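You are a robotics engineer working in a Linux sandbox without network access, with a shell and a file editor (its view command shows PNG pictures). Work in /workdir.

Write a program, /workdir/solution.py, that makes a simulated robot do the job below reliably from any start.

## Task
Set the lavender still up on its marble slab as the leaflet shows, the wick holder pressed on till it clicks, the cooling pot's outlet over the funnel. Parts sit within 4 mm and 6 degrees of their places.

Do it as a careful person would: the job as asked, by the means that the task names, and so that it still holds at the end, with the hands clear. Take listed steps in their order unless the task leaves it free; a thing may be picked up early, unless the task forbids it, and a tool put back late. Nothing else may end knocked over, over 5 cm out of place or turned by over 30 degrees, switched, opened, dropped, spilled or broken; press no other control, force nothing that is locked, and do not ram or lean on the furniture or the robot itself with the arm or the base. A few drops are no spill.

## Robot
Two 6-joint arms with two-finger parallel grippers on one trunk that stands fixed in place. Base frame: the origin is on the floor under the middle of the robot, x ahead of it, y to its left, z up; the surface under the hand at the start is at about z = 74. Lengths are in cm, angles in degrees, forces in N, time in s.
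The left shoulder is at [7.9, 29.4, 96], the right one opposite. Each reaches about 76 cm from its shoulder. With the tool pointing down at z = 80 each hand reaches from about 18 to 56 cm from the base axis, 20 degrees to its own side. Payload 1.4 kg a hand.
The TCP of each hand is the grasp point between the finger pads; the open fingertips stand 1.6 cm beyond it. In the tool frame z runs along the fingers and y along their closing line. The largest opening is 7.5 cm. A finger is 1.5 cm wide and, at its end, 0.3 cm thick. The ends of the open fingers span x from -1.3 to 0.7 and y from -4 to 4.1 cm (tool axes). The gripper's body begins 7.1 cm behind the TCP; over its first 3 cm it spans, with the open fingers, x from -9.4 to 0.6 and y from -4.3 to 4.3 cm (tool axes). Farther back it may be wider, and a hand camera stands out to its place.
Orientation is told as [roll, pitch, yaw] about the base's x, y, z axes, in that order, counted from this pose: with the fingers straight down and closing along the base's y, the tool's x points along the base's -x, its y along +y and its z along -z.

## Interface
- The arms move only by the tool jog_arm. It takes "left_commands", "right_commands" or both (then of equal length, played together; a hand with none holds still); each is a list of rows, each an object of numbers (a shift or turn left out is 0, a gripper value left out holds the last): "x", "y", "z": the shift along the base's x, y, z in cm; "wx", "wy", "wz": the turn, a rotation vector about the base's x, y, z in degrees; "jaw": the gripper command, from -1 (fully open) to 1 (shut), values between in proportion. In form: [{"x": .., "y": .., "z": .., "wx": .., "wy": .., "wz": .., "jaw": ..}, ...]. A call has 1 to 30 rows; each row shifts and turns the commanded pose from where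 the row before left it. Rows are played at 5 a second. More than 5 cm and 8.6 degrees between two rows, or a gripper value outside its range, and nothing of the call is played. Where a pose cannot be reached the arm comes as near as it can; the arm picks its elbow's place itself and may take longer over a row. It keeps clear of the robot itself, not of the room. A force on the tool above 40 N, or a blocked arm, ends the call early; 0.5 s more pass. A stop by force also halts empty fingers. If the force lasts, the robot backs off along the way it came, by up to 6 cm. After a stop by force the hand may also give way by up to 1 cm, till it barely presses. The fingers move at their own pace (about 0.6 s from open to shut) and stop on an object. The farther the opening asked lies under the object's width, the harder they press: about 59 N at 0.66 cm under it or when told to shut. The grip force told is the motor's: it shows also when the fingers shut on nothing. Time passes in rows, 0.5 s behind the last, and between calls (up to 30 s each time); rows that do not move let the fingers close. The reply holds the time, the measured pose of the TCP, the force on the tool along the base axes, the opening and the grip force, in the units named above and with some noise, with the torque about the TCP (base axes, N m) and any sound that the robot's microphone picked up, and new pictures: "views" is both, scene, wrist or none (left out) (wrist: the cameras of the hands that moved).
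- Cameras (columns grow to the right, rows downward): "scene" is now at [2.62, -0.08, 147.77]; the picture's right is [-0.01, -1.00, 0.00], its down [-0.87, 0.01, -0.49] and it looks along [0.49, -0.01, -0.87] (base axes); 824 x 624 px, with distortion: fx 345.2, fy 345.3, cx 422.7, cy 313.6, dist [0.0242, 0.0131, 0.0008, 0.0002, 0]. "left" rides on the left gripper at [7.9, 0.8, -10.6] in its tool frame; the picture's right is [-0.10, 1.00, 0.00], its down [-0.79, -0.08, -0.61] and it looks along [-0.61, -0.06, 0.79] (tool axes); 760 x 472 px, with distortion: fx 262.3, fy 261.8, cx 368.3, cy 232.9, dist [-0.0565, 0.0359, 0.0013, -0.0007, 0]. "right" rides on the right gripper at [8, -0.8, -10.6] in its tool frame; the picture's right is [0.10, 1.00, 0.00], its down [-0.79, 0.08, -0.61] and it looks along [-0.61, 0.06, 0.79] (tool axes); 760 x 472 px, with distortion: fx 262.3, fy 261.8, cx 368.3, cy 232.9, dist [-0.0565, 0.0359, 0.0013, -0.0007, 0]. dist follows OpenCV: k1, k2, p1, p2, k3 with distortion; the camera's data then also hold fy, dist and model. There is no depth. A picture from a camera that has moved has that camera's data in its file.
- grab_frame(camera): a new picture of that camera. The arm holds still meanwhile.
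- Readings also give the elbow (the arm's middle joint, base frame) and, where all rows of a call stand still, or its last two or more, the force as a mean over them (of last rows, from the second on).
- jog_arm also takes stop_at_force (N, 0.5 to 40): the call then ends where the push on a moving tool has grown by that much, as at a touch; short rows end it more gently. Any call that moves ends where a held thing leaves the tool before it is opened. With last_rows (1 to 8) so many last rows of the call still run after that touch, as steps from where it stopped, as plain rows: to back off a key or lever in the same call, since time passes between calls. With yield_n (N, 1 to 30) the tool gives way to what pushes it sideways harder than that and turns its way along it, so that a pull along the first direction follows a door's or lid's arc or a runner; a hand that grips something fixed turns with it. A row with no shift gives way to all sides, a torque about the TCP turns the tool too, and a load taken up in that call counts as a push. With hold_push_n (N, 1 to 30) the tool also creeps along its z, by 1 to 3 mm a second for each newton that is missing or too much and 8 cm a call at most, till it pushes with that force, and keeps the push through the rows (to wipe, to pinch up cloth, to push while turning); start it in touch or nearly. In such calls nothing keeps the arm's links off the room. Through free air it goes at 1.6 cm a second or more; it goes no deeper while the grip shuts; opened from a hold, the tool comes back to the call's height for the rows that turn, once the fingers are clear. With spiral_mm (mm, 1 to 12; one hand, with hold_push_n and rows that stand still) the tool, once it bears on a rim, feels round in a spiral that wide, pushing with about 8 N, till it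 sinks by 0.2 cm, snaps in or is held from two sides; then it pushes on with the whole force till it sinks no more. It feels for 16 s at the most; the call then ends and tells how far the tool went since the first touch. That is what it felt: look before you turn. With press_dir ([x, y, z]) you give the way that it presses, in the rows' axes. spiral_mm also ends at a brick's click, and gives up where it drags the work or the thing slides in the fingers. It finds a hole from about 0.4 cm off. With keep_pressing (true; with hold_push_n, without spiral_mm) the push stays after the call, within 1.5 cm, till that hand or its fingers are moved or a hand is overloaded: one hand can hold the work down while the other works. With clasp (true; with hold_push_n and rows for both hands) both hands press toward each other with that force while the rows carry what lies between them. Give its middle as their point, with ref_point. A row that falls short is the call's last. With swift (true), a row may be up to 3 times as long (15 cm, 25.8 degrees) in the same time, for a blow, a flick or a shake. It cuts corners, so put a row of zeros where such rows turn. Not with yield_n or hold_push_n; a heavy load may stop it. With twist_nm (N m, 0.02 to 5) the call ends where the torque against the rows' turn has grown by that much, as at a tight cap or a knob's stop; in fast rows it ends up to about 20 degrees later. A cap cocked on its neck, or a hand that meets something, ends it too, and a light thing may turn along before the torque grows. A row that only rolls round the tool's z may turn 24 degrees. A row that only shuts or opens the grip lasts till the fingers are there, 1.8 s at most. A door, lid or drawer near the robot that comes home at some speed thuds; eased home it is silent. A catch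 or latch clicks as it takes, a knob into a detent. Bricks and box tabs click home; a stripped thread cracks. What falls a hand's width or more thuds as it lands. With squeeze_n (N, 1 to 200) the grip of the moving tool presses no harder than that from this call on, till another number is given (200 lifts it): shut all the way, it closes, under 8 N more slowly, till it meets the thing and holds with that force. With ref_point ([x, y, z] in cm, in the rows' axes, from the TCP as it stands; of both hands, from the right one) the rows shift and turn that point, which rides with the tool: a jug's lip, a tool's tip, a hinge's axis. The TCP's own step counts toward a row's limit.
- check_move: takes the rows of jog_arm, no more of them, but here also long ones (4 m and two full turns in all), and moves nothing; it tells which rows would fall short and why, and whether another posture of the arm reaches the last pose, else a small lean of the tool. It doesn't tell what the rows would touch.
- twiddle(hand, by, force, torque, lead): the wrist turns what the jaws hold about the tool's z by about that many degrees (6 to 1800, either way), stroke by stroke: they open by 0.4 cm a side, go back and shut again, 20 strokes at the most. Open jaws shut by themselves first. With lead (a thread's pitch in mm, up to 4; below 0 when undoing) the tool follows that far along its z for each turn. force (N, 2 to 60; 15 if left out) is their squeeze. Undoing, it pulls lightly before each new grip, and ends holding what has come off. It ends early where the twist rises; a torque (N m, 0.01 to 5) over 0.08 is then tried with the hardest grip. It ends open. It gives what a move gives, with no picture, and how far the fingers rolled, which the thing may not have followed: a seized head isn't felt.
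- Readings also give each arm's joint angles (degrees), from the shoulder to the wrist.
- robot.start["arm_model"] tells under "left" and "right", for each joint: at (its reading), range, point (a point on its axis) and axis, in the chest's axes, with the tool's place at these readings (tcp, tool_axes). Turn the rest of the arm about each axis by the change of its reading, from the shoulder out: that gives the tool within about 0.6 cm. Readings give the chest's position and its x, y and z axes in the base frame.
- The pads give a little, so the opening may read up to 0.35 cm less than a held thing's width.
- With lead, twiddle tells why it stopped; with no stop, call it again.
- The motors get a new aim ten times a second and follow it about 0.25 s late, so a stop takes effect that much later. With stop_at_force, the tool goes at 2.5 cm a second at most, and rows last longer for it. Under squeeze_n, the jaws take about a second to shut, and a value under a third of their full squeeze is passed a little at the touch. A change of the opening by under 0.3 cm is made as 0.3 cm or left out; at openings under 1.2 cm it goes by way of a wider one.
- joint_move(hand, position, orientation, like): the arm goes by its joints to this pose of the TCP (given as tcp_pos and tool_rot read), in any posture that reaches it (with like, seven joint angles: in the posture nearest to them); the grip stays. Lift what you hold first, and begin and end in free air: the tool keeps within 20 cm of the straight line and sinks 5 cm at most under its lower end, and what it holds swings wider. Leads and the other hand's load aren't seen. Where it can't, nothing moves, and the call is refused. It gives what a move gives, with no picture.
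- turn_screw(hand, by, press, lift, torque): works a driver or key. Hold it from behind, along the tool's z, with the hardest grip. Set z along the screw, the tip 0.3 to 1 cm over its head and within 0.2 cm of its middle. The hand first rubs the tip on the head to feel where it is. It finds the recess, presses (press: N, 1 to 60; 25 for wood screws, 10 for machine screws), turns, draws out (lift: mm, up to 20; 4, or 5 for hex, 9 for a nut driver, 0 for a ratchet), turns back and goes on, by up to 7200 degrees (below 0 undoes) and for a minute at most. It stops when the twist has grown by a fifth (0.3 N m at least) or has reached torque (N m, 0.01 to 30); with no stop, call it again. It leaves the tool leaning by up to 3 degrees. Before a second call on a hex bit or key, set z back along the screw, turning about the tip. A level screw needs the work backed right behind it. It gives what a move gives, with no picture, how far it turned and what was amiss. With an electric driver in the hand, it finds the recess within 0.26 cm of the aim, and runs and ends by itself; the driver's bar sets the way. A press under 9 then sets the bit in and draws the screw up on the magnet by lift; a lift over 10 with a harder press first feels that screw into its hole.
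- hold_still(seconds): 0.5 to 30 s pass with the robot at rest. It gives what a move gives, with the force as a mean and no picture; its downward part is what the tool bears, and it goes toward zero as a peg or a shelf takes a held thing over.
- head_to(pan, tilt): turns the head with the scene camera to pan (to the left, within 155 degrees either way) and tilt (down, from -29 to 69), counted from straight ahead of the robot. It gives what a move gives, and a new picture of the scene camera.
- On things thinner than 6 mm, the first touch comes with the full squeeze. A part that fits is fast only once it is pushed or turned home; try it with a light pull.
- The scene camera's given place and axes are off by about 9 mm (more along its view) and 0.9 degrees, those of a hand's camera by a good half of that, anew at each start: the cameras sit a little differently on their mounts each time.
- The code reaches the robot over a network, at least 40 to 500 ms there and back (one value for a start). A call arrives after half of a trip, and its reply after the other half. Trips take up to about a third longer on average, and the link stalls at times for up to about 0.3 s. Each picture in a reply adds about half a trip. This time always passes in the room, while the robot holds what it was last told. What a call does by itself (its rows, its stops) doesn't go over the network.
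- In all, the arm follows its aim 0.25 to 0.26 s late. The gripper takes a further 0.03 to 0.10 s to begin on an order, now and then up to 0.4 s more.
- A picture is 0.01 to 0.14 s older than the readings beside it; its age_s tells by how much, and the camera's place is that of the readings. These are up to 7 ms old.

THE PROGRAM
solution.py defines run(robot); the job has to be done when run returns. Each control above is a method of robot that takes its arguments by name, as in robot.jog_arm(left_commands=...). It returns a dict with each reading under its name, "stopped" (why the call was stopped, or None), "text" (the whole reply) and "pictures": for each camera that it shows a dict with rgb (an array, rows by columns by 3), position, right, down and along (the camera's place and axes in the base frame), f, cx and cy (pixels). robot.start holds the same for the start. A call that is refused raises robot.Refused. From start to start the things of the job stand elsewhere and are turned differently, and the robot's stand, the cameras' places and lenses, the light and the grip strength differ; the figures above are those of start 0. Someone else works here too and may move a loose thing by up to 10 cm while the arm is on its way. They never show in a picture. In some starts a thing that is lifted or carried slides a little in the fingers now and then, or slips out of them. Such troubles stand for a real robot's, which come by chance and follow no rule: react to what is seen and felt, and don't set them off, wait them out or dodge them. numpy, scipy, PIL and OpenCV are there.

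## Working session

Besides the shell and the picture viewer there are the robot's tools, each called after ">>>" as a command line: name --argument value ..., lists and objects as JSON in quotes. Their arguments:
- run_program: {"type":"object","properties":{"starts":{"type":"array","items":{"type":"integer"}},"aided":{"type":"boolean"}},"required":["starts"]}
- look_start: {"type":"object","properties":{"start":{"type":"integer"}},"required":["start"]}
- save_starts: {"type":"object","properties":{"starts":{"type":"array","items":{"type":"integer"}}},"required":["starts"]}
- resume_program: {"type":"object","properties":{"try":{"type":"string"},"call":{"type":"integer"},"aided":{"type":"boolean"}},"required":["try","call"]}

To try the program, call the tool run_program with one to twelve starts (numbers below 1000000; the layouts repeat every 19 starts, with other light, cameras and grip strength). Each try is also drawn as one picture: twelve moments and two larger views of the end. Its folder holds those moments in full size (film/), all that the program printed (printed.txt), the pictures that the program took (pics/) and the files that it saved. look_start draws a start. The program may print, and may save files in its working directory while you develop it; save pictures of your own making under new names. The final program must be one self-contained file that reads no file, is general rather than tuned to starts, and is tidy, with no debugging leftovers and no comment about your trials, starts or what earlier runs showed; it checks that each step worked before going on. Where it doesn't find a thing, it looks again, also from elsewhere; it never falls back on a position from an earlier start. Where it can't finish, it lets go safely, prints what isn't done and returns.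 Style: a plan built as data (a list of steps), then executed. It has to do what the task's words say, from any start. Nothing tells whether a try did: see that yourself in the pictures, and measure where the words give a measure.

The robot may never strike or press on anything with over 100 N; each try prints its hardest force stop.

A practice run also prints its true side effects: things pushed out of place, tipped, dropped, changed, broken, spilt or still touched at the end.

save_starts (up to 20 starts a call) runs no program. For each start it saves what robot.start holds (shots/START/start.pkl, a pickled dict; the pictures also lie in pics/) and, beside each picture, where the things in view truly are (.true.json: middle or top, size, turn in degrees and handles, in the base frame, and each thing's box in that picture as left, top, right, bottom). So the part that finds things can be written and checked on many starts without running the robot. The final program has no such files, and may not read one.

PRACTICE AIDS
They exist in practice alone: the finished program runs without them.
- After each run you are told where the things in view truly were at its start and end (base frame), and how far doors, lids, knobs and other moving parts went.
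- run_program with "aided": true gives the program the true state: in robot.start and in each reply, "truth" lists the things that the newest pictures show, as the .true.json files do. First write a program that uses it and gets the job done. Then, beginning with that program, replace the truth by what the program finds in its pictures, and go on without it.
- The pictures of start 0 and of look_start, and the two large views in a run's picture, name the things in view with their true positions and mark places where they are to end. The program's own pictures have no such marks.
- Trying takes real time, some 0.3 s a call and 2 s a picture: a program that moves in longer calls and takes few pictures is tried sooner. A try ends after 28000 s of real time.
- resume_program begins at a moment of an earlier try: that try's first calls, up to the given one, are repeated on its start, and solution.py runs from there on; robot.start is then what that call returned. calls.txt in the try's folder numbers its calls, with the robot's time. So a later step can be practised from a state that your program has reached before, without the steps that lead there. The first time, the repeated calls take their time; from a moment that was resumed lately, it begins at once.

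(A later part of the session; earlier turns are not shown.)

```bash
cd /workdir/dev && cat src/10_geometry.py src/20_arm.py src/30_kit.py
```

```text
"""Sets the lavender still up on its marble slab, step by step as the leaflet shows.

The head camera finds the parts by colour and outline. The hand cameras then fit the edges of
the parts' shapes; a Kalman filter turns these fits into the poses of the parts and into the
errors of the arms and cameras. Every part is gripped, carried along a checked route, lined up
with its seat by sight, set down and looked at again before the next one is begun.

Lengths are in cm. Poses are 4 x 4 matrices, joint angles are in degrees.
"""
from contextlib import suppress
from dataclasses import dataclass, replace
from functools import cache, cached_property
from itertools import islice, product

import cv2
import numpy as np
from numpy.lib.stride_tricks import sliding_window_view
from scipy.linalg import block_diag
from scipy.ndimage import gaussian_filter1d, map_coordinates
from scipy.optimize import linear_sum_assignment
from scipy.sparse.csgraph import dijkstra
from scipy.spatial.transform import Rotation

TABLE = 74.0
UP = np.array([0.0, 0.0, 1.0])


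class Trouble(Exception):
    """An action did not work; the step may be tried again."""


# ------------------------------------------------------------------------------ rigid motions

def norm(v):
    return np.sqrt(np.sum(np.square(v), axis=-1))


def unit(v):
    return v / (norm(v)[..., None] + 1e-12)


def skew(v):
    return np.array([[0, -v[2], v[1]], [v[2], 0, -v[0]], [-v[1], v[0], 0]], float)


def rotation(vector):
    return cv2.Rodrigues(np.asarray(vector, float))[0]


def rotation_vector(matrix):
    return Rotation.from_matrix(matrix).as_rotvec()


def pose(at=(0, 0, 0), axes=np.eye(3)):
    at = np.asarray(at, float)
    result = np.zeros(np.broadcast_shapes(at.shape[:-1], axes.shape[:-2]) + (4, 4))
    result[..., :3, :3], result[..., :3, 3], result[..., 3, 3] = axes, at, 1
    return result


def about(axis, degrees):
    """Rotation matrices about one axis, for one angle or many."""
    angle, k = np.radians(degrees)[..., None, None], skew(axis)
    return np.eye(3) + np.sin(angle) * k + (1 - np.cos(angle)) * (k @ k)


def standing(at, yaw=0.0):
    return pose(at, about(UP, yaw))


def raised(frames, height):
    result = frames + np.zeros(np.shape(height) + (4, 4))
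    result[..., 2, 3] += height
    return result


def apply(frame, points):
    return points @ np.swapaxes(frame[..., :3, :3], -1, -2) + frame[..., None, :3, 3]


def local(frame, points):
    return (points - frame[:3, 3]) @ frame[:3, :3]


def nudged(frame, motion):
    """The frame shifted by motion[:3] and turned by motion[3:] about its own origin."""
    return pose(frame[:3, 3] + motion[:3], rotation(motion[3:]) @ frame[:3, :3])


def motion_between(start, end):
    return np.r_[end[:3, 3] - start[:3, 3], rotation_vector(end[:3, :3] @ start[:3, :3].T)]


def carried(lever):
    """Maps the small motion of a point of a rigid body to that of a point a lever further."""
    result = np.eye(6)
    result[:3, 3:] = -skew(lever)
    return result


def heading(vector):
    return np.degrees(np.arctan2(vector[..., 1], vector[..., 0]))


def lean(frame):
    return np.degrees(np.arccos(np.clip(frame[..., 2, 2], -1, 1)))


def wrapped(angle, period=360.0):
    return (angle + period / 2) % period - period / 2


# ------------------------------------------------------------------------------------- shapes

AT_FOOT = 0.3
GRAZING = 0.7


class Lathe:
    """A body of revolution. Its profile runs anticlockwise through (r, z) or (r, z, weight).

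    The weight tells how well the crease at that corner shows in pictures; unless it is given,
    only sharp corners show. Outlines always show, but shadows blur them at the foot.
    """
    CELL, BORDER = 0.1, 11.0

    def __init__(self, paint, profile, frame=np.eye(4), clarity=1.0):
        self.paint, self.frame, self.clarity = paint, frame, clarity
        self.rz = np.array([corner[:2] for corner in profile], float)
        self.run = np.diff(self.rz, axis=0)
        self.normal = unit(self.run[:, ::-1] * [1, -1])
        around = np.vstack([self.normal[-1], self.normal, self.normal[0]])
        sharp = np.sum(around[:-1] * around[1:], axis=1) < 0.5
        self.crease = np.array([c[2] if len(c) > 2 else s for c, s in zip(profile, sharp)], float)
        self.floor = self.rz[:, 1].min() - self.BORDER
        self.field = None

    def edges(self, eye, gap):
        """Points, directions and weights of the creases and outlines that face the eye."""
        reach, azimuth = np.hypot(eye[0], eye[1]), np.arctan2(eye[1], eye[0])
        level = np.sum(self.normal * (self.rz[:-1] - [0, eye[2]]), axis=1)
        rows = [np.zeros((0, 7))]
        for i, (r, z) in enumerate(self.rz[:-1]):
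            if r > 0 and self.crease[i] >= 0:
                count = max(12, int(2 * np.pi * r / gap))
                a = (np.arange(count) + 0.5) * 2 * np.pi / count
                before, after = (self.normal[j, 0] * reach * np.cos(a) > level[j] for j in (i - 1, i))
                weight = ((before ^ after) + (before & after) * self.crease[i]) * (1 if z else AT_FOOT)
                cos, sin = np.cos(a + azimuth), np.sin(a + azimuth)
                rows.append(np.c_[r * cos, r * sin, z + 0 * a, -sin, cos, 0 * a, weight])
            if abs(level[i]) < self.normal[i, 0] * reach:
                count = max(1, round(norm(self.run[i]) / gap))
                rs, zs = (self.rz[i] + (np.arange(count)[:, None] + 0.5) / count * self.run[i]).T
                dr, dz = unit(self.run[i])
                for a in azimuth + np.array([1, -1]) * np.arccos(level[i] / (self.normal[i, 0] * reach)):
                    tail = np.tile([dr * np.cos(a), dr * np.sin(a), dz, GRAZING], (count, 1))
                    rows.append(np.c_[rs * np.cos(a), rs * np.sin(a), zs, tail])
        return np.vstack(rows)

    def hides(self, points, eye):
        ray, length = unit(eye - points), norm(eye - points)[:, None]
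        rise = np.where(abs(self.run[:, 1]) < 1e-4, 1e-4, self.run[:, 1])
        slope = self.run[:, 0] / rise
        r0, r1 = self.rz[:-1, 0] + slope * (points[:, 2:] - self.rz[:-1, 1]), slope * ray[:, 2:]
        a = np.sum(ray[:, :2] ** 2, axis=1)[:, None] - r1 * r1 + 1e-12
        b = np.sum(points[:, :2] * ray[:, :2], axis=1)[:, None] - r0 * r1
        square = b * b - a * (np.sum(points[:, :2] ** 2, axis=1)[:, None] - r0 * r0)
        hit = np.zeros(len(points), bool)
        for sign in (1, -1):
            t = (sign * np.sqrt(np.maximum(square, 0)) - b) / a
            share = (points[:, 2:] + t * ray[:, 2:] - self.rz[:-1, 1]) / rise
            hit |= ((square > 1e-7) & (t > 0.06) & (t < length) & (share >= 0) & (share <= 1)).any(1)
        return hit

    def distance(self, points):
        if self.field is None:
            corners = (self.rz - [0, self.floor]) / self.CELL
            inside = np.zeros(np.ceil(corners.max(0) + self.BORDER / self.CELL).astype(int)[::-1], np.uint8)
            cv2.fillPoly(inside, [np.round(corners * 16).astype(np.int32)], 1, shift=4)
            self.field = self.CELL * (cv2.distanceTransform(1 - inside, cv2.DIST_L2, 0)
                                      - cv2.distanceTransform(inside, cv2.DIST_L2, 0))
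        cells = np.array([points[:, 2] - self.floor, norm(points[:, :2])]) / self.CELL
        return map_coordinates(self.field, cells, order=1, mode="nearest")

    def skin(self, gap):
        """Points spread over the surface."""
        rows = []
        for corner, run in zip(self.rz, self.run):
            count = int(norm(run) / gap) + 1
            for r, z in corner + (np.arange(count)[:, None] + 0.5) / count * run:
                a = np.linspace(0, 2 * np.pi, int(2 * np.pi * r / gap) + 3, endpoint=False) + 7 * z
                rows.append(np.c_[r * np.cos(a), r * np.sin(a), z + 0 * a])
        return np.vstack(rows)


def rod(paint, start, end, radius):
    run = np.subtract(end, start, dtype=float)
    axis = np.cross(UP, run)
    frame = pose(start, rotation(unit(axis + [1e-9, 0, 0]) * np.arctan2(norm(axis), run[2])))
    return Lathe(paint, [(0, 0), (radius, 0, -1), (radius, norm(run), -1), (0, norm(run))], frame)


def tube(paint, bends, radius):
    return [rod(paint, (a[0], 0, a[1]), (b[0], 0, b[1]), radius) for a, b in zip(bends, bends[1:])]


def ring(paint, inner, outer, low, high, x=0.0, crease=1.0, clarity=1.0):
    corners = [(inner, low), (outer, low), (outer, high), (inner, high), (inner, low)]
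    return Lathe(paint, [(r, z, crease) for r, z in corners], pose((x, 0, 0)), clarity)


class Block:
    """A box between two corners."""

    def __init__(self, paint, low, high, frame=np.eye(4), crease=1.0, clarity=1.0):
        self.paint, self.frame, self.crease, self.clarity = paint, frame, crease, clarity
        self.low, self.high = np.array(low, float), np.array(high, float)

    def edges(self, eye, gap):
        rows = []
        faces = ((self.low, eye < self.low), (self.high, eye > self.high))
        for axis, (first, first_shows), (second, second_shows) in product(range(3), faces, faces):
            start, direction = self.low.copy(), np.eye(3)[axis]
            start[axis - 1], start[axis - 2] = first[axis - 1], second[axis - 2]
            length = (self.high - self.low)[axis]
            count = int(length / gap) + 1
            points = start + (np.arange(count)[:, None] + 0.5) / count * length * direction
            weight = (0, 1, self.crease)[int(first_shows[axis - 1]) + int(second_shows[axis - 2])]
            rows.append(np.c_[points, np.tile(np.r_[direction, weight * (1 if start[2] else AT_FOOT)], (count, 1))])
        return np.vstack(rows)

    def hides(self, points, eye):
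        ray = eye - points + 1e-9
        a, b = (self.low + 0.02 - points) / ray, (self.high - 0.02 - points) / ray
        enter, leave = np.minimum(a, b).max(1), np.maximum(a, b).min(1)
        return (enter < leave) & (leave > 0) & (enter < 1)

    def distance(self, points):
        beyond = np.maximum(self.low - points, points - self.high)
        return norm(np.maximum(beyond, 0)) + np.minimum(beyond.max(1), 0)

    def skin(self, gap):
        ticks = [np.linspace(a, b, int((b - a) / gap) + 2) for a, b in zip(self.low, self.high)]
        points = np.array(list(product(*ticks)))
        return points[self.distance(points) > -1e-6]


class Part:
    """A rigid thing made of shapes, with the ways in which it may be gripped.

    Its origin lies under its upright axis. Turning it about that axis by `period` degrees
    changes nothing; 0 stands for a round part. It is found by its `paint` around the point
    `mark`, and it goes into its seat by its `feet`. Its `tip` is the point that shows its yaw.
    Its `weight` is in N. If it falls over, it comes to lie at a tilt of `topples` degrees.
    """

    def __init__(self, paint, shapes, grips=(), weight=0.0, period=0, feet=((0, 0, 0),), mark=None, tip=None,
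                 topples=None):
        self.paint, self.shapes, self.grips, self.weight, self.period = paint, shapes, grips, weight, period
        self.feet, self.tip, self.topples = np.array(feet, float), tip, topples
        self.skin = np.vstack([apply(shape.frame, shape.skin(1.5)) for shape in shapes])
        self.height = self.skin[:, 2].max()
        self.middle = (self.skin.min(0) + self.skin.max(0)) / 2
        self.radius = norm(self.skin - self.middle).max()
        self.mark = self.middle if mark is None else np.array(mark, float)

    def resting(self, tilt=0.0):
        """Its pose on a level top at the origin, with its mark right above that."""
        axes = about((0, 1, 0), tilt)
        lowest = min(apply(pose(axes=axes) @ shape.frame, shape.skin(0.15))[:, 2].min() for shape in self.shapes) if tilt else 0
        return pose(np.r_[-(axes @ self.mark)[:2], -lowest], axes)

    def edges(self, eye, gap):
        rows = []
        for shape in self.shapes:
            found = shape.edges(local(shape.frame, eye), gap)
            rows.append(np.c_[apply(shape.frame, found[:, :3]), found[:, 3:6] @ shape.frame[:3, :3].T,
                              found[:, 6] * shape.clarity])
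        rows = np.vstack(rows)
        rows = rows[rows[:, 6] > 0.01]
        return rows[~self.hides(rows[:, :3], eye)]

    def hides(self, points, eye):
        return np.any([s.hides(local(s.frame, points), local(s.frame, eye)) for s in self.shapes], axis=0)

    def distance(self, points):
        return np.min([s.distance(local(s.frame, points)) for s in self.shapes], axis=0)


# ---------------------------------------------------------------------------------- arm model

SIDES = {"left": 1, "right": -1}
JOINT_LOW = np.array([-143, -83, 25, -84, 8, -113])
JOINT_HIGH = np.array([168, 113, 165, 84, 172, 113])
STRAIGHT_AHEAD = np.array([0, 0, 90, 0, 90, 0])
POINTING_DOWN = np.diag([-1.0, 1.0, -1.0])
WIDEST = 7.5
PAD = np.array([-0.2, 0, 0.9])
FINGERTIP = np.array([(0.7, 0, 1.85), (-0.55, 0, 1.85)])
MOUNTS = {"left": pose((7.95, 0.78, -10.59), rotation((-0.4964, -0.5471, 1.6018))),
          "right": pose((7.97, -0.76, -10.58), rotation((-0.5333, -0.4837, 1.4157)))}
# One finger's outline as its camera sees it: x, y outward from the pad, z in the tool frame.
FINGER = np.array([(-4.8, 0.02, -4.2), (-1.6, 0, 0.47), (-0.52, 0, 1.58), (0.48, 0, 1.56),
                   (0.57, 0.21, 1.49), (0.6, 0.68, -1.24), (0.58, 1.89, -4.07)])


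def aim(azimuth, pitch):
    """Tool axes with a level closing line, leaning by pitch from straight down toward azimuth."""
    return about(UP, azimuth) @ about((0, -1, 0), pitch) @ POINTING_DOWN


def finger_spheres():
    rows = []
    for z in (1.65, 1.05, 0.3, -0.5, -1.4, -2.4, -3.5, -4.7, -6.0):
        radius = np.interp(z, (-6.0, -4.1, -1.3, 1.5), (1.5, 1.05, 0.42, 0.17))
        front, back = 0.7 - radius, np.interp(z, (-6.5, 0.4, 1.6), (-8.3, -1.5, -0.4)) + radius
        count = int((front - back) / max(0.6, 1.5 * radius)) + 2
        rows += [(x, radius, z, radius) for x in np.linspace(front, back, count)]
    return np.array(rows)


class Linkage:
    """The nominal kinematics of one arm, and spheres that fill its links."""

    def __init__(self, hand):
        self.side = side = SIDES[hand]
        self.base = np.array([6, 30 * side, 96.0])
        self.pivots = self.base + [(0, 0, 0), (2, 0, 0), (2, 0, 26.4), (26.5, 0, 32.4), (33.9, 0, 32.4), (33.9, 0, 32.4)]
        self.axes = np.array([(0, 0, -side), (0, 1, 0), (0, 1, 0), (0, 1, 0), (0, 0, side), (-side, 0, 0)], float)
        self.tip = pose(self.base + (50.53, 0, 28), np.array([[0, 0, 1], [0, 1, 0], [-1, 0, 0.0]]))
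        self.limbs = [(1, [(2, 0, z, 5) for z in (8, 14, 20)] + [(2, 0, 26.4, 6.5)]),
                      (2, [(x, 0, 32.4, 4.2) for x in (4, 9, 14, 18, 22, 26.5)]),
                      (3, [(33.9, 0, 39.4, 4.7), (30, 0, 36, 3)]),
                      (4, [(33.9, 0, 32.4, 4.0)])]
        camera = apply(MOUNTS[hand], np.array(list(product((-0.5, 0.5), (-0.5, 0.5), (-1.55, -0.55)))))
        stalk = np.linspace(camera.mean(0), (-2, 0, -13.5), 8)[1:]
        body = [(x, y, -8.4, 1.9) for x in (-1, -4.4, -7.8) for y in (-2.9, 0, 2.9)]
        self.hand = np.array(body + [(-4.4, 0, -11, 3.4), (-4.4, 0, -13.8, 3.4)]
                             + [(*point, 0.62) for point in np.vstack([camera, stalk])])
        self.finger = finger_spheres()
        self.limb_count = sum(len(rows) for _, rows in self.limbs)

    def frames(self, joints):
        """How each link has moved from the straight-ahead posture."""
        result, frame = [], np.eye(4)
        for pivot, axis, angle in zip(self.pivots, self.axes, np.moveaxis(joints - STRAIGHT_AHEAD, -1, 0)):
            turn = about(axis, angle)
            frame = frame @ pose(pivot - turn @ pivot, turn)
            result.append(frame)
        return result

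    def tool(self, joints):
        return self.frames(joints)[-1] @ self.tip

    def jacobian(self, joints, point):
        """The motion of a point that rides with the tool, for each degree of each joint."""
        frames = np.array(self.frames(joints))
        axes = np.einsum("jab,jb->ja", frames[:, :3, :3], self.axes)
        pivots = apply(frames, self.pivots[:, None])[:, 0]
        return np.radians(np.c_[np.cross(axes, point - pivots), axes].T)

    def weight_moments(self, joints):
        """The torque of the arm's own weight on each joint, in N m."""
        frames = self.frames(joints)
        links = ((1, (2, 0, 13), 14), (2, (14, 0, 30), 10), (3, (32, 0, 35), 4.5), (4, (34, 0, 32), 4), (5, (42, 0, 31.5), 7))
        return sum(-weight / 100 * np.degrees(self.jacobian(joints, apply(frames[k], self.base + at)[0])[2])
                   * (np.arange(6) <= k) for k, at, weight in links)

    def solve(self, tools):
        """The joint angles for tool poses; NaN where they are out of reach."""
        x, z = tools[..., :3, 0], tools[..., :3, 2]
        wrist = tools[..., :3, 3] - 16.63 * z - 4.4 * x - self.base
        azimuth = heading(wrist)
        axes = about(UP, -azimuth) @ tools[..., :3, :3]
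        swing = np.degrees(np.arcsin(np.clip(axes[..., 1, 2], -1, 1)))
        dip = np.arctan2(-axes[..., 2, 2], axes[..., 0, 2])
        rest = about(UP, -swing) @ about((0, 1, 0), -np.degrees(dip)) @ axes
        roll = np.degrees(np.arctan2(rest[..., 1, 0], -rest[..., 2, 0]))
        out, up = norm(wrist[..., :2]) - 2 - 7.4 * np.cos(dip), wrist[..., 2] + 7.4 * np.sin(dip)
        upper, lower = 26.4, np.hypot(24.5, 6)
        cosine = (out ** 2 + up ** 2 - upper ** 2 - lower ** 2) / (2 * upper * lower)
        bend = np.arccos(np.where(abs(cosine) <= 1, cosine, np.nan))
        shoulder = np.degrees(np.arctan2(out, up) - np.arctan2(lower * np.sin(bend), upper + lower * np.cos(bend)))
        elbow = np.degrees(bend + np.arctan2(6, 24.5))
        return np.stack([-self.side * azimuth, shoulder, elbow, np.degrees(dip) - shoulder - elbow + 90,
                         90 + self.side * swing, -self.side * roll], axis=-1)

    def spheres(self, joints, opening, load=np.zeros((0, 3))):
        """Centres and radii: first the fingers, then a load given in the tool frame, hand, arm."""
        frames = self.frames(joints)
        finger = self.finger + [0, opening / 2, 0, 0]
        riding = np.vstack([finger, finger * [1, -1, 1, 1], np.c_[load, np.zeros(len(load))], self.hand])
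        groups = [(frames[-1] @ self.tip, riding)]
        groups += [(frames[link], np.array(rows) + np.r_[self.base, 0]) for link, rows in self.limbs]
        return (np.concatenate([apply(frame, rows[:, :3]) for frame, rows in groups], axis=-2),
                np.concatenate([rows[:, 3] for _, rows in groups]))


def joint_room(joints):
    """Degrees left to the nearest joint limit; negative where a pose is out of reach."""
    return np.nan_to_num(np.minimum(joints - JOINT_LOW, JOINT_HIGH - joints).min(-1), nan=-1)


LINKAGES = {hand: Linkage(hand) for hand in SIDES}




# ------------------------------------------------------------------------------------ the kit

AZIMUTHS = np.arange(0, 360, 10.0)
PITCHES = np.array([-30, -15, 0, 15, 25, 35, 42, 47, 50, 52, 54, 56, 58, 61, 65, 70, 75.0])


@dataclass(frozen=True)
class Grip:
    """A grip across an upright band: its width, and how far down the fingertips reach.

    A pinch on a wall lies `beside` the part's axis by the wall's radius. A `meagre` grip
    catches only the top of the band and is used where no other can be reached.
    """
    width: float
    tips: float
    beside: float = 0.0
    squeeze: float = 60.0
    steepest: float = 75.0
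    meagre: bool = False

    @property
    def opening(self):
        return min(self.width + 2.0, WIDEST)

    @cached_property
    def tools(self):
        """Tool poses in the part's frame, a row for each pitch and a column for each azimuth."""
        axes = aim(*np.meshgrid(AZIMUTHS, PITCHES[PITCHES <= self.steepest]))
        height = self.tips - (axes[..., 2, :] @ (FINGERTIP - PAD).T).min(-1)
        return pose(height[..., None] * UP + axes @ ((0, self.beside, 0) - PAD), axes)


def wall_grips(width, tips, radius):
    return [Grip(width, tips, side * radius, steepest=50) for side in (1, -1)]


KIT = {
    "slab": Part("white", [
        Block("white", (-15.49, -6.78, 0), (15.49, 6.78, 1.33), crease=0.6),
        ring("brass", 2.42, 3.58, 1.33, 2, x=-9.3, crease=0.6),
        ring("brass", 3.0, 3.21, 1.33, 2, x=4.21, crease=0.6),
        ring("brass", 2.32, 2.5, 1.33, 2, x=11.44, crease=0.6),
    ], period=360),
    "burner": Part("brass", [
        Lathe("brass", [(0, 0), (2.03, 0), (2.2, 0.18), (2.2, 2.07, 1), (1.76, 2.4), (0.6, 2.4, 0.5),
                        (0.6, 3.08), (0.48, 3.2, 0.4), (0, 3.2)]),
    ], [Grip(4.4, 1.0), Grip(4.4, 1.3, meagre=True)], weight=0.7, topples=90),
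    "wick holder": Part("grey", [
        Lathe("steel", [(0, 0), (1.05, 0), (1.05, 1.3), (0, 1.3)]),
        ring("grey", 0, 1.05, 1.28, 1.3, clarity=0),
        Lathe("white", [(0, 1.3), (0.33, 1.3, 0.3), (0.33, 1.9), (0, 1.9)]),
    ], [Grip(2.1, 0.2), Grip(2.1, 0.55, meagre=True)], weight=0.1, topples=90),
    "trivet": Part("black", [
        *(ring("black", 3.85, 4.25, low, low + 0.97, crease=0.15) for low in (0, 4.83)),
        *(Block("black", (3.88, -0.68, 0.97), (4.17, 0.68, 4.83), standing((0, 0, 0), yaw), crease=0)
          for yaw in (45, 135, 225, 315)),
    ], wall_grips(0.5, 4.1, 4.03), weight=1.5, period=90),
    "boiler": Part("copper", [
        Lathe("copper", [(0, 0), (3.6, 0), (3.6, 0.72, 0), (4.45, 0.72, 0), (4.94, 1.98), (4.94, 3.13),
                         (4.21, 4.59), (2.9, 5.58, 1), (2.9, 7.4), (2.65, 7.4, 1), (2.56, 7.1),
                         (2.56, 0.7, 0), (0, 0.7)]),
    ], [Grip(5.85, 5.8)], weight=2.3),
    "column": Part("copper", [
        Lathe("copper", [(1.87, 0, 0), (2.31, 0), (2.31, 1.2, 0), (2.88, 1.2), (2.88, 5.72), (2.64, 5.72, 1),
                         (2.56, 5.4), (2.56, 1.45, 0), (1.87, 1.45, 0), (1.87, 0, 0)]),
    ], [Grip(5.8, 3.4)], weight=0.7, topples=90),
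    "sieve": Part("purple", [
        Lathe("steel", [(0, 0), (2.4, 0), (2.4, 2.8), (0.3, 2.8, 0), (0.3, 4.6, 0), (0.65, 4.6), (0.65, 6), (0, 6)]),
        ring("purple", 0.4, 2.1, 2.8, 2.9, clarity=0),
    ], [Grip(1.3, 4.4)], weight=0.4, topples=90),
    "dome": Part("copper", [
        Lathe("copper", [(0, 0), (2.3, 0), (2.3, 1, 0), (2.88, 1, 0), (3.39, 1.84), (3.39, 2.79),
                         (2.53, 3.91), (1.14, 4.98, 1), (1.14, 6.6), (0.83, 6.6, 0.3), (0.69, 6.4, 1),
                         (0.69, 5, 0), (0, 5)]),
    ], [Grip(2.32, 5.1)], weight=1.0),
    "flask": Part("blue", [
        Lathe("blue", [(0, 0), (1.9, 0), (2.1, 0.24), (2.1, 2.37, 0.7), (0.91, 3.46, 0.3), (0.93, 5), (0.7, 5, 0.5),
                       (0.59, 4.83), (0.59, 3, 0), (0, 3)]),
    ], [Grip(2.0, 3.55, squeeze=22)], weight=0.5, topples=90),
    "funnel": Part("white", [
        Lathe("white", [(0, 0), (0.4, 0), (0.54, 0.22), (0.54, 0.9), (1.8, 2.1, 1), (1.8, 2.92),
                        (1.48, 2.92), (1.48, 2.13, 0.5), (0.15, 1.1), (0, 1.1)]),
    ], [Grip(3.6, 1.4, squeeze=22), Grip(3.6, 2.0, squeeze=22, meagre=True)], weight=0.1, topples=56),
    "pedestal": Part("walnut", [
        Lathe("walnut", [(0, 0), (2.66, 0), (2.79, 0.18), (2.79, 0.93, 0.7), (1.57, 2.16, 0.3), (1.57, 4.39),
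                         (2.79, 5.59, 1), (2.79, 7), (2.23, 7, 0.3), (2.07, 6.8, 0.7), (2.07, 6.41, 0.5), (0, 6.41)]),
    ], [Grip(5.6, 5.1)], weight=0.95, topples=90),
    "pot": Part("copper", [
        Lathe("copper", [(0, 0), (1.9, 0), (1.9, 0.6, 0), (3.42, 0.6), (3.42, 7.2), (3.53, 7.53), (3.2, 7.53, 1),
                         (3.13, 7.2), (3.13, 0.9, 0), (0, 0.9)]),
        *tube("brass", [(3.3, 1.96), (6.9, 1.74), (7.2, 1.45), (7.2, 1)], 0.28),
    ], wall_grips(0.45, 5.4, 3.27), weight=1.3, period=360, mark=(0, 0, 3.8), tip=(6, 0, 2.2)),
    "coil": Part("copper", [
        Lathe("brass", [(0, 0), (3, 0), (3, 0.28, 0.5), (0, 0.28)]),
        ring("copper", 1.6, 2.45, 0.28, 6.2, clarity=0),
        rod("brass", (0, 0, 6.2), (0, 0, 8.42), 0.48),
        Lathe("brass", [(0, 8.42), (1.14, 8.42), (1.14, 10.5), (0.83, 10.5, 0.3), (0.69, 10.3, 1),
                        (0.69, 9, 0), (0, 9)]),
    ], [Grip(2.3, 8.35)], weight=1.1, topples=95),
    "pipe": Part("copper", [
        Lathe("brass", [(0, 4.7), (0.45, 4.7), (0.57, 4.9), (0.57, 5.88, 0), (1.03, 5.88, 0.3), (1.03, 6.26),
                        (0.77, 6.26, 0), (0.77, 9.48), (0.48, 9.48, 0.5), (0.48, 8.2, 0), (0, 8.2)]),
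        Lathe("brass", [(0, 0), (0.45, 0), (0.57, 0.2), (0.57, 1.18, 0), (1.03, 1.18, 0.3), (1.03, 1.7), (0, 1.7)],
              pose((13.52, 0, 0))),
        *tube("copper", [(0.3, 7.16), (4.54, 7.87), (10.32, 6.19), (13.08, 4.68), (13.54, 3.8), (13.52, 1.7)], 0.55),
    ], [Grip(1.6, 6.7), Grip(1.6, 7.95)], weight=1.0, period=360, feet=[(0, 0, 4.7), (13.52, 0, 0)], tip=(14.2, 0, 3)),
    "thermometer": Part("white", [
        Lathe("steel", [(0, 0), (0.16, 0), (0.27, 0.2), (0.27, 1.2, 0), (1.49, 1.2), (1.48, 2.3), (0, 2.3)]),
        ring("white", 0, 1.4, 2.29, 2.31, clarity=0),
    ], [Grip(3.05, 0.7, squeeze=22), Grip(3.05, 1.45, squeeze=22, meagre=True)], weight=0.25, topples=42),
    "pipe rest": Part("wood", [
        Block("wood", (-2.25, -7.02, 0), (15.78, 2.0, 1.76), crease=0.5),
        Lathe("wood", [(0, 1.76), (1.27, 1.76, 0), (1.27, 6.48), (0, 6.48)]),
    ], period=360, mark=(6.75, -2.5, 1.76)),
    "leaflet": Part("white", [
        Block("white", (-21, 0, 0.1), (21, 0.3, 30.6), pose(axes=about((1, 0, 0), -29.0))),
        Block("card", (-17, 10, 0), (17, 19.3, 14), clarity=0),
    ], period=360, mark=(0, 3, 5)),
}


@dataclass(frozen=True)
class Step:
    """Puts a part on its seat, a point in the frame of what it stands on, `depth` deep in it.

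    On its way down it has to come `over` things of that height. A part with a second foot
    has that `also` in another part. `turn` is its yaw against the slab, the pipe rest or, on
    the bare table, the robot.
    """
    part: str
    onto: str
    seat: tuple
    depth: float
    over: float = 0.0
    clicks: bool = False
    also: str = ""
    turn: float = 0.0

    @property
    def approach(self):
        """The height above the seat from which the part goes straight down."""
        return max(self.depth, self.over) + 2.0


PLAN = [
    Step("burner", "slab", (-9.3, 0, 1.36), 0.64),
    Step("wick holder", "burner", (0, 0, 2.4), 0.8, clicks=True),
    Step("trivet", "slab", (-9.3, 0, 1.36), 0.64, over=4.3),
    Step("boiler", "trivet", (0, 0, 5.06), 0.74),
    Step("column", "boiler", (0, 0, 6.17), 1.2),
    Step("sieve", "column", (0, 0, 1.48), 4.25),
    Step("dome", "column", (0, 0, 4.72), 1.0, over=2.8),
    Step("flask", "slab", (11.44, 0, 1.36), 0.64),
    Step("funnel", "flask", (0, 0, 3.82), 1.18),
    Step("pedestal", "slab", (4.21, 0, 1.36), 0.64),
    Step("pot", "pedestal", (0, 0, 6.41), 0.6),
    Step("coil", "pot", (0, 0, 0.92), 6.6),
    Step("pipe", "dome", (0, 0, 0.7), 1.2, also="coil"),
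    Step("thermometer", "pipe", (0, 0, 8.33), 1.15),
]
PIPE_AT_REST = Step("pipe", "pipe rest", (0, 0, 0.6), 1.2)
PIPE_TURNS = (0, 20, -40, 40, -60, 60, -90, 90, 120, -120)
```

```bash
cd /workdir/dev && cat src/40_sight.py src/42_fit.py src/45_find.py
```

```text
# ----------------------------------------------------------------------------------- pictures

DIRECTIONS = 8
CLEAR_EDGE = 0.035
REACH = 60
MARGINS = ((0, 0), (REACH, REACH), (REACH, REACH))
PAINTS = ["table", "white", "grey", "black", "blue", "purple", "wood", "copper", "brass", "walnut"]


class View:
    """One picture, with its lens and the pose of its camera (x right, y down, z along)."""

    def __init__(self, picture):
        self.rgb, self.dist = picture["rgb"], np.array(picture["dist"], float)
        self.focal = np.array([picture["f"], picture["fy"]])
        self.centre = np.array([picture["cx"], picture["cy"]])
        axes = np.array([picture["right"], picture["down"], picture["along"]]).T
        self.eye = pose(picture["position"], Rotation.from_matrix(axes).as_matrix())
        self.tones = cv2.GaussianBlur(np.sqrt(self.rgb.astype(np.float32) / 255 + 0.02), (0, 0), 0.7)
        self.free = np.pad(np.ones(np.subtract(self.rgb.shape[:2], 6), np.uint8), 3)

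    def pixels(self, points):
        seen = local(self.eye, points)
        x, y = np.moveaxis(seen[..., :2] / np.maximum(seen[..., 2:], 0.5), -1, 0)
        k1, k2, p1, p2, _ = self.dist
        r = np.minimum(x * x + y * y, 6)
        gain = 1 + k1 * r + k2 * r * r + 2 * p1 * y + 2 * p2 * x
        return np.stack([x * gain + p2 * r, y * gain + p1 * r], -1) * self.focal + self.centre

    def rays(self, pixels):
        plane = (np.reshape(pixels, (-1, 1, 2)) - self.centre) / self.focal
        plane = cv2.undistortPointsIter(plane, np.eye(3), self.dist, None, None, (3, 30, 1e-8))[:, 0]
        return unit(np.c_[plane, np.ones(len(plane))]) @ self.eye[:3, :3].T

    def meeting(self, pixels, height):
        """Where the rays through pixels meet a level plane."""
        rays = self.rays(pixels)
        return self.eye[:3, 3] + rays * ((height - self.eye[2, 3]) / np.minimum(rays[:, 2], -1e-3))[:, None]

    def sample(self, image, pixels):
        if not len(pixels):
            return np.zeros(pixels.shape[:-1] + image.shape[2:])
        values = cv2.remap(image, pixels.reshape(len(pixels), -1, 2).astype(np.float32), None, cv2.INTER_LINEAR)
        return values.reshape(pixels.shape[:-1] + image.shape[2:])

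    def shows(self, points):
        inside = self.sample(self.free, self.pixels(points)) > 0
        return inside & (local(self.eye, points)[:, 2] > 3)

    def mask_fingers(self, tool, opening):
        outline = np.vstack([FINGER, (0.6, 3.4, -6.3), (0.6, 3.4, -8), (-4.8, 0, -8)]) + [0, opening / 2, 0]
        covered = np.zeros_like(self.free)
        for side in (1, -1):
            cv2.fillPoly(covered, [np.round(self.pixels(apply(tool, outline * [1, side, 1]))).astype(np.int32)], 1)
        covered[335:] = 1
        self.free[cv2.dilate(covered, np.ones((9, 9), np.uint8)) > 0] = 0

    def mask_spheres(self, centres, radii):
        depths = local(self.eye, centres)[:, 2]
        ahead = depths > np.maximum(0.4 * norm(centres - self.eye[:3, 3]), 5)
        for pixel, radius in zip(self.pixels(centres[ahead]), ((1.2 * radii + 2) * self.focal[0] / depths)[ahead]):
            cv2.circle(self.free, tuple(int(p) for p in pixel), int(radius), 0, -1)

    def peaks(self, pixels, normals, reach):
        """Offsets and strengths of the edges that cross the lines along the normals."""
        steps = np.arange(-2 * reach - 3, 2 * reach + 4) / 2
        lines = pixels[:, None] + steps[:, None] * normals[:, None]
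        beside = 1.2 * normals[:, None, ::-1] * [1, -1]
        tones = sum(self.sample(self.tones, lines + k * beside) for k in (-1, 0, 1)) / 3
        slope = norm(tones[:, 2:] - tones[:, :-2])
        left, middle, right = slope[:, :-2], slope[:, 1:-1], slope[:, 2:]
        peak = (middle > left) & (middle >= right) & (self.sample(self.free, lines[:, 2:-2]) > 0)
        return steps[2:-2] + peak * (left - right) / np.minimum(left - 2 * middle + right, -1e-9) / 4, middle * peak

    @cached_property
    def ridges(self):
        """For each of several directions, where edges run across it, less the clutter about."""
        dx, dy = (cv2.Sobel(self.tones, -1, *order, scale=0.25) for order in ((1, 0), (0, 1)))
        xx, xy, yy = (cv2.transform(a * b, np.ones((1, 3))) for a, b in ((dx, dx), (dx, dy), (dy, dy)))
        layers = []
        for angle in np.arange(DIRECTIONS) * np.pi / DIRECTIONS:
            cos, sin = float(np.cos(angle)), float(np.sin(angle))
            across = np.maximum(cos * cos * xx + 2 * cos * sin * xy + sin * sin * yy, 0)
            ridge = np.minimum(np.sqrt(across) * (across / (xx + yy + 1e-6)) ** 2 / 0.07, 1) * self.free
            layers.append(cv2.GaussianBlur(ridge, (0, 0), 0.9) - 0.7 * cv2.blur(ridge, (13, 13)))
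        return np.pad(layers, MARGINS)

    @cached_property
    def paints(self):
        """For each paint, how much each pixel looks like it, judged against the table top."""
        logs = np.log(cv2.GaussianBlur(self.rgb.astype(np.float32), (0, 0), 0.7) + 8)
        spots = np.array(list(product(range(28, 75, 2), range(-46, 47, 2), [TABLE])))
        spots = spots[self.shows(spots)]
        samples = self.sample(logs, self.pixels(spots)) if len(spots) else logs[::20, ::20].reshape(-1, 3)
        warmth = samples[:, 0] - samples[:, 2]
        red, green, blue = cv2.split(logs - np.median(samples[warmth <= np.percentile(warmth, 70)], axis=0))
        warm, leaf, light = red - blue, green - (red + blue) / 2, (red + green + blue) / 3
        metal, yellow = ramp(warm, 0.5, 1.1), leaf / np.maximum(warm, 0.5)
        pale = ramp(warm, 0.06, 0.22) * ramp(warm, 0.7, 0.5)
        looks = {"table": ramp(abs(warm), 0.25, 0.12) * ramp(abs(leaf), 0.12, 0.06) * ramp(light, -0.9, -0.6),
                 "white": pale * ramp(light, -0.25, 0.15),
                 "grey": pale * ramp(light, -0.7, -0.4) * ramp(light, 0.55, 0.3),
                 "black": ramp(light, -0.6, -1.0) * ramp(abs(warm), 0.7, 0.45),
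                 "blue": ramp(warm, -0.3, -0.65),
                 "purple": ramp(leaf, -0.12, -0.3) * ramp(warm, 0.6, 0.3),
                 "wood": ramp(warm, 0.42, 0.6) * ramp(warm, 1.3, 1.0) * ramp(light, -0.6, -0.2),
                 "copper": metal * ramp(yellow, 0.28, 0.17),
                 "brass": metal * ramp(yellow, 0.1, 0.2),
                 "walnut": metal * ramp(abs(yellow - 0.13), 0.16, 0.07) * ramp(light, -0.2, -0.5)}
        return np.pad([looks[paint] * self.free for paint in PAINTS], MARGINS)

    def paint(self, name):
        return self.paints[PAINTS.index(name), REACH:-REACH, REACH:-REACH]


def first(row):
    return row[0]


def ramp(values, zero, one):
    return np.clip((values - zero) / (one - zero), 0, 1)


def slide(stack, layers, pixels, weights, reach):
    """The weighted sum of a stack's layers at pixels, for every shift of them up to reach."""
    columns, rows = np.round(pixels).astype(int).T + REACH - reach
    windows = sliding_window_view(stack, (2 * reach + 1,) * 2, axis=(1, 2))[layers, rows, columns]
    return np.tensordot(weights.astype(np.float32), windows, 1)


def summits(score, count):
    """The shifts at the highest local peaks of a score, with their heights."""
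    rows, columns = np.nonzero(score == cv2.dilate(score, np.ones((3, 3), np.uint8)))
    best = np.argsort(-score[rows, columns])[:count]
    return np.c_[columns, rows][best] - len(score) // 2, score[rows, columns][best]


def paint_score(view, part, frame, reach, others=()):
    """How well the colours inside and around a part's outline suit it, for every shift."""
    eye, corners = view.eye[:3, 3], view.pixels(apply(frame, part.skin))
    low, size = corners.min(0), np.ptp(corners, axis=0)
    step = np.sqrt(size.prod()) / 20 + 0.1
    grid = np.stack(np.meshgrid(*[np.arange(a - 4 * step, a + b + 4 * step, step) for a, b in zip(low, size)]), -1)
    pixels = grid.reshape(-1, 2)
    rays, distance = view.rays(pixels), norm(apply(frame, part.middle)[0] - eye)
    usable = view.sample(view.free, pixels) > 0
    for other, place in others:
        usable &= ~other.hides(local(place, eye + rays * distance), local(place, eye))
    paints = np.full(len(pixels), "", object)
    for shape in part.shapes:
        place = frame @ shape.frame
        paints[shape.hides(local(place, eye + rays * (distance + part.radius)), local(place, eye))] = shape.paint
    covered = (paints != "").astype(np.uint8).reshape(grid.shape[:2])
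    around = usable & (cv2.dilate(covered, np.ones((7, 7), np.uint8)) > cv2.dilate(covered, None)).ravel()
    paints[around] = part.paint
    inside = usable & np.isin(paints, PAINTS) & ~around
    weights = (inside / max(inside.sum(), 1) - around / max(around.sum(), 1))[inside | around]
    layers = np.array([PAINTS.index(paint) for paint in paints[inside | around]], int)
    return slide(view.paints, layers, pixels[inside | around], weights, reach)


class Outline:
    """The edges of a part that a view ought to show."""

    def __init__(self, view, part, frame, others=()):
        self.eye = local(frame, view.eye[:3, 3])
        self.gap = np.clip(4 * norm(self.eye - part.middle) / view.focal[0], part.radius / 25, 0.8)
        rows = part.edges(self.eye, self.gap)
        points = apply(frame, rows[:, :3])
        keep = view.shows(points)
        for other, place in others:
            sight = unit(view.eye[:3, 3] - points)
            near = keep & (norm(np.cross(apply(place, other.middle) - points, sight)) < other.radius)
            if near.any():
                keep[near] = ~other.hides(local(place, points[near]), local(place, view.eye[:3, 3]))
        self.view, self.rows, self.weights = view, rows[keep], rows[keep, 6]
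        self.share = self.weights.sum() / (rows[:, 6].sum() + 1e-9)
        self.enough = self.weights.sum() > (8 if self.share > 0.3 else 30)

    def middle(self, frame):
        return apply(frame, np.average(self.rows[:, :3], 0, self.weights))[0]

    def drawn(self, frame):
        """Pixels, their normals, and how far the body's motions move them along these."""
        points = apply(frame, self.rows[:, :3])
        pixels = self.view.pixels(points)
        slopes = (self.view.pixels(points[:, None] + 1e-3 * np.eye(3)) - pixels[:, None]) * 1e3
        along = unit(np.einsum("na,nab->nb", self.rows[:, 3:6] @ frame[:3, :3].T, slopes))
        normals = along[:, ::-1] * [1, -1]
        pull = np.einsum("nab,nb->na", slopes, normals)
        return pixels, normals, np.c_[pull, np.cross(points - frame[:3, 3], pull)]

    def overlap(self, frame, reach):
        """How well the outline lies on the picture's edges, for every shift up to reach."""
        pixels, normals, _ = self.drawn(frame)
        layers = np.round(heading(normals) / 180 * DIRECTIONS).astype(int) % DIRECTIONS
        return slide(self.view.ridges, layers, pixels, self.weights / self.weights.sum(), reach)


def nearest_edges(offsets, strengths, expected, width):
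    merit = np.minimum(strengths, 2 * CLEAR_EDGE) * np.exp(-0.5 * ((offsets - expected[:, None]) / width) ** 2)
    best = np.arange(len(merit)), merit.argmax(1)
    return offsets[best], np.minimum(strengths[best] / CLEAR_EDGE, 1) ** 2


def settle(outline, frame, expected, stiffness, widths):
    """Pulls an outline onto the edges near it, against springs toward the expected pose."""
    for width in widths:
        pixels, normals, jacobian = outline.drawn(frame)
        offsets, strengths = outline.view.peaks(pixels, normals, int(2 * width + 2))
        step, strain = np.zeros(6), motion_between(expected, frame)
        for _ in range(4):
            found, clear = nearest_edges(offsets, strengths, jacobian @ step, width)
            trust = outline.weights * clear / (1 + ((found - jacobian @ step) / (0.6 * width)) ** 2) ** 2
            information = (jacobian.T * trust) @ jacobian / width ** 2
            pull = (jacobian.T * trust) @ found / width ** 2
            step = np.linalg.solve(information + stiffness, pull - stiffness @ strain)
        frame = nudged(frame, step)
    return frame, information, trust.sum() / outline.weights.sum()



@dataclass
class Fit:
    """A pose that suits a picture, with what the picture alone says about it."""
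    frame: np.ndarray
    information: np.ndarray
    pull: np.ndarray
    quality: float
    surprise: float
    outline: Outline

    @property
    def merit(self):
        return self.quality - 0.006 * self.surprise

    def evidence(self, expected):
        """Information matrix and vector about the expected pose, capped for the shapes' flaws."""
        view, middle = self.outline.view, self.outline.middle(self.frame)
        sight = middle - view.eye[:3, 3]
        pixels = self.outline.drawn(self.frame)[0]
        flaw = (0.3 / (norm(pixels.std(0)) + 1) + 0.002) * max(0.5 / self.quality, 1) ** 2
        floor = block_diag(np.eye(3) * (0.2 * norm(sight) / view.focal[0] + 0.01) ** 2
                           + np.outer(sight, sight) * flaw ** 2, np.eye(3) * (1.5 * flaw) ** 2)
        lever = carried(self.frame[:3, 3] - middle)
        cap = np.linalg.inv(np.eye(6) + self.information @ lever @ floor @ lever.T)
        return cap @ self.information, cap @ (self.information @ motion_between(expected, self.frame) + self.pull)


def guesses(outline, part, expected, spread, others):
    """Poses within the spread at which an outline roughly meets the picture, and by how many pixels."""
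    view, middle = outline.view, outline.middle(expected)
    jacobian = outline.drawn(expected)[2]
    metric = (jacobian.T * outline.weights) @ jacobian / outline.weights.sum()
    blur = np.sqrt(np.trace(metric @ spread))
    if blur < 1.2:
        return [expected], blur
    shifting = (view.pixels(middle + 1e-3 * np.eye(3)) - view.pixels(middle)).T * 1e3 @ carried(middle - expected[:3, 3])[:3]
    shift_spread = shifting @ spread @ shifting.T + 0.3 * np.eye(2)
    gain = spread @ shifting.T @ np.linalg.inv(shift_spread)
    root = np.linalg.cholesky(spread - gain @ shifting @ spread + 1e-10 * np.eye(6))
    sizes, modes = np.linalg.eigh(root.T @ metric @ root)
    count = int(min(np.sqrt(sizes[-1]), 6))
    reach = int(min(3.5 * np.sqrt(shift_spread.diagonal().max()) + 2, REACH))
    shifts = np.stack(np.meshgrid(*[np.arange(-reach, reach + 1)] * 2), -1)
    base = -0.006 * np.sum(shifts @ np.linalg.inv(shift_spread) * shifts, axis=-1)
    if blur > 2.5 and part.paint:
        base += 0.6 * paint_score(view, part, expected, reach, others)
    found = []
    for amount in np.arange(-count, count + 1) * 2.5 / max(count, 1):
        frame = nudged(expected, amount * root @ modes[:, -1])
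        score = (outline.overlap(frame, reach) + base - 0.006 * amount ** 2).astype(np.float32)
        found += [(height, nudged(frame, gain @ shift)) for shift, height in zip(*summits(score, 2))]
    found.sort(key=first, reverse=True)
    return [frame for height, frame in found[:4] if height > found[0][0] - 0.12], np.sqrt(sizes[:-1].sum() + 1)


def fit(view, part, expected, spread, others=()):
    """The best fit of a part to a view, or None where too little of it would show."""
    outline = Outline(view, part, expected, others)
    if not outline.enough:
        return None
    spread = spread + np.diag(np.repeat([0.02, 0.002], 3) ** 2)
    stiffness, fits = np.linalg.inv(spread), []
    starts, blur = guesses(outline, part, expected, spread, others)
    for frame in starts:
        if blur > 1.2:
            frame = settle(outline, frame, expected, stiffness, [w for w in (8, 5, 3, 2) if w < 1 + blur])[0]
        again = outline if frame is expected else Outline(view, part, frame, others)
        if again.enough:
            frame, information, quality = settle(again, frame, expected, stiffness, (1.5, 1, 1))
            strain = motion_between(expected, frame)
            fits.append(Fit(frame, information, stiffness @ strain, quality, strain @ stiffness @ strain, again))
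    return max(fits, key=lambda each: each.merit, default=None)


class Fingers:
    """The outline of the open fingers, which shows how a camera sits on its hand."""
    paint, middle, radius = None, np.zeros(3), 5.0

    @staticmethod
    def edges(eye, gap):
        rows = []
        for side, (start, end) in product((1, -1), zip(FINGER, FINGER[1:])):
            count = max(3, int(norm(end - start) / gap))
            points = start + (np.arange(count)[:, None] + 0.5) / count * (end - start) + (0, WIDEST / 2, 0)
            rows.append(np.c_[points, np.tile(np.r_[unit(end - start), 1], (count, 1))] * (1, side, 1, 1, side, 1, 1))
        return np.vstack(rows)


# ------------------------------------------------------------------- finding parts on the table

LARGE = ("slab", "leaflet", "pipe rest")
LIKELY = 0.95
# What tells the yaw of a nearly round part: a line along its spout or post, and the gap to the free space beside it.
FINS = {"pot": (np.linspace((3.9, 0, 1.88), (7.0, 0, 1.72), 12), 0.85),
        "trivet": (np.linspace((2.85, 2.85, 1.3), (2.85, 2.85, 4.5), 12), 1.3)}


def table_spots(view):
    """A grid of points on as much of the table top as the view shows."""
    top = view.paint("table") > 0.5
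    top = cv2.morphologyEx(top.astype(np.uint8), cv2.MORPH_OPEN, np.ones((7, 7), np.uint8))
    spots = np.array(list(product(np.arange(20, 92, 0.7), np.arange(-64, 64, 0.7), [TABLE])))
    spots = spots[view.shows(spots)]
    pieces = cv2.connectedComponents(cv2.dilate(top, np.ones((11, 11), np.uint8)))[1] * top
    middle = view.sample(pieces.astype(np.float32), np.round(view.pixels(spots[abs(spots[:, 1]) < 35])))
    if not middle.any():
        return spots[:0]
    piece = np.bincount(middle[middle > 0].astype(int)).argmax()
    cv2.fillConvexPoly(top, cv2.convexHull(cv2.findNonZero((pieces == piece).astype(np.uint8))), 2)
    return spots[view.sample(top, view.pixels(spots)) == 2]


def likeness(view, part, frame, reach):
    """The best score of a part near a pose on the table, and the pose that has it."""
    outline = Outline(view, part, frame)
    if outline.share < 0.35:
        return 0.0, frame
    score = outline.overlap(frame, reach) * min(1, outline.share + 0.3) + paint_score(view, part, frame, reach)
    (shift,), (height,) = summits(score, 1)
    mark = apply(frame, part.mark)
    return height, pose(view.meeting(view.pixels(mark) + shift, mark[0, 2])[0] - mark[0]) @ frame


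def candidates(view, spots, part, rest, yaws):
    """Likely poses of a part that rests on the table in a given way, with their scores."""
    if not len(spots):
        return []
    spacing = np.clip(0.55 * part.radius, 2, 10)
    scale = view.focal[0] / np.median(norm(spots - view.eye[:3, 3]))
    paint = cv2.GaussianBlur(view.paint(part.paint), (0, 0), 0.25 * min(part.radius, 15) * scale + 0.5)
    amounts = view.sample(paint, view.pixels(spots + apply(rest, part.mark)))
    seeds = []
    while amounts.max() > 0.2 and len(seeds) < 30:
        seeds.append(spots[amounts.argmax()])
        amounts[norm(spots - seeds[-1]) < 1.5 * spacing] = 0

    def best(frame, turns, reach):
        mark = apply(frame, part.mark)[0]
        turned = standing(mark, np.array(turns, float)) @ pose(-mark) @ frame
        return max((likeness(view, part, each, reach) for each in turned), key=first)

    reach = min(int(0.9 * spacing * scale), REACH)
    found = sorted((best(pose(seed) @ rest, yaws, reach) for seed in seeds), key=first)[-8:]
    if len(yaws) > 1:
        found = [best(frame, (-8, -4, 0, 4, 8), reach // 2 + 1) for _, frame in found]
    return [best(frame, (-4, -2, 0, 2, 4) if len(yaws) > 1 else (0,), reach // 2 + 1) for _, frame in found]


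def ways_to_rest(name, fallen):
    """The poses in which a part may rest on the table, each with the yaws to try."""
    part = KIT[name]
    if name == "leaflet":
        yield part.resting(), range(-120, -59, 12)
    else:
        yield part.resting(), range(0, part.period or 1, 20 if name in LARGE else part.period // 3 or 1)
    if fallen and part.topples:
        yield part.resting(part.topples), range(0, 360, 24)


def turned_right(view, name, frame):
    """A part's pose turned to where its spout or posts stand out from the table, and how plainly."""
    part, (line, gap), eye = KIT[name], FINS[name], view.eye[:3, 3]
    frames = frame @ standing((0, 0, 0), np.arange(0, 360, 2.0))
    points = apply(frames, line)
    across = gap * unit(np.cross(points[:, -1:] - points[:, :1], points - eye))
    on, left, right = (view.sample(view.paint("table"), view.pixels(points + k * across)) for k in (0, 1, -1))
    points = points.reshape(-1, 3)
    seen = view.shows(points) & ~part.shapes[0].hides(local(frame, points), local(frame, eye))
    score = (((left + right) / 4 + np.minimum(left, right) / 2 - on - 0.15) * seen.reshape(on.shape)).mean(1)
    score = gaussian_filter1d(score.reshape(-1, part.period // 2).mean(0), 1.5, mode="wrap")
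    return frames[score.argmax()], score.max()


def on_its_rest(view, rest):
    """The pose of the pipe, which can turn about the post of its rest."""
    frames = rest @ standing(PIPE_AT_REST.seat, np.array(PIPE_TURNS, float))
    scores = [likeness(view, KIT["pipe"], frame, 3)[0] for frame in frames]
    return frames[np.argmax(scores + 0.3 * np.equal(PIPE_TURNS, 0))]


def survey(view, names, known, fallen=()):
    """The poses of the named parts on the table in a view, clear of the known things.

    The large things are found first. The small parts then share the likely places out.
    Those that have `fallen` may also lie on their sides.
    """
    spots, found = table_spots(view), {}
    eye = view.eye[:3, 3]

    def free(points):
        keep = np.ones(len(points), bool)
        for name, frame in {**known, **found}.items():
            keep &= ~KIT[name].hides(local(frame, points), local(frame, eye))
            keep &= KIT[name].distance(local(frame, points * (1, 1, 0) + (TABLE + 0.7) * UP)) > 0.5
        return keep

    def share_out(group):
        places, scores, frames = [], np.zeros((len(group), 16 * len(group))), {}
        open_spots = spots[free(spots + UP)]
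        for row, name in enumerate(group):
            for rest, yaws in ways_to_rest(name, name in fallen):
                for score, frame in candidates(view, open_spots, KIT[name], rest, yaws):
                    mark = apply(frame, KIT[name].mark)
                    column = next((k for k, at in enumerate(places) if norm((at - mark)[0, :2]) < 2.8), len(places))
                    places += [mark] * (column == len(places))
                    if score > max(scores[row, column], LIKELY * (0.6 if name == "leaflet" else 1)) and free(mark)[0]:
                        scores[row, column], frames[row, column] = score, frame
        found.update({group[row]: frames[row, column] for row, column in zip(*linear_sum_assignment(-scores))
                      if (row, column) in frames})

    for name in LARGE:
        if name in names:
            share_out([name])
    if "pipe" in names and "pipe rest" in {**known, **found}:
        found["pipe"] = on_its_rest(view, {**known, **found}["pipe rest"])
    share_out([name for name in names if name not in (*LARGE, "pipe")])
    for name in found.keys() & FINS.keys():
        found[name] = turned_right(view, name, found[name])[0]
    return found
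```

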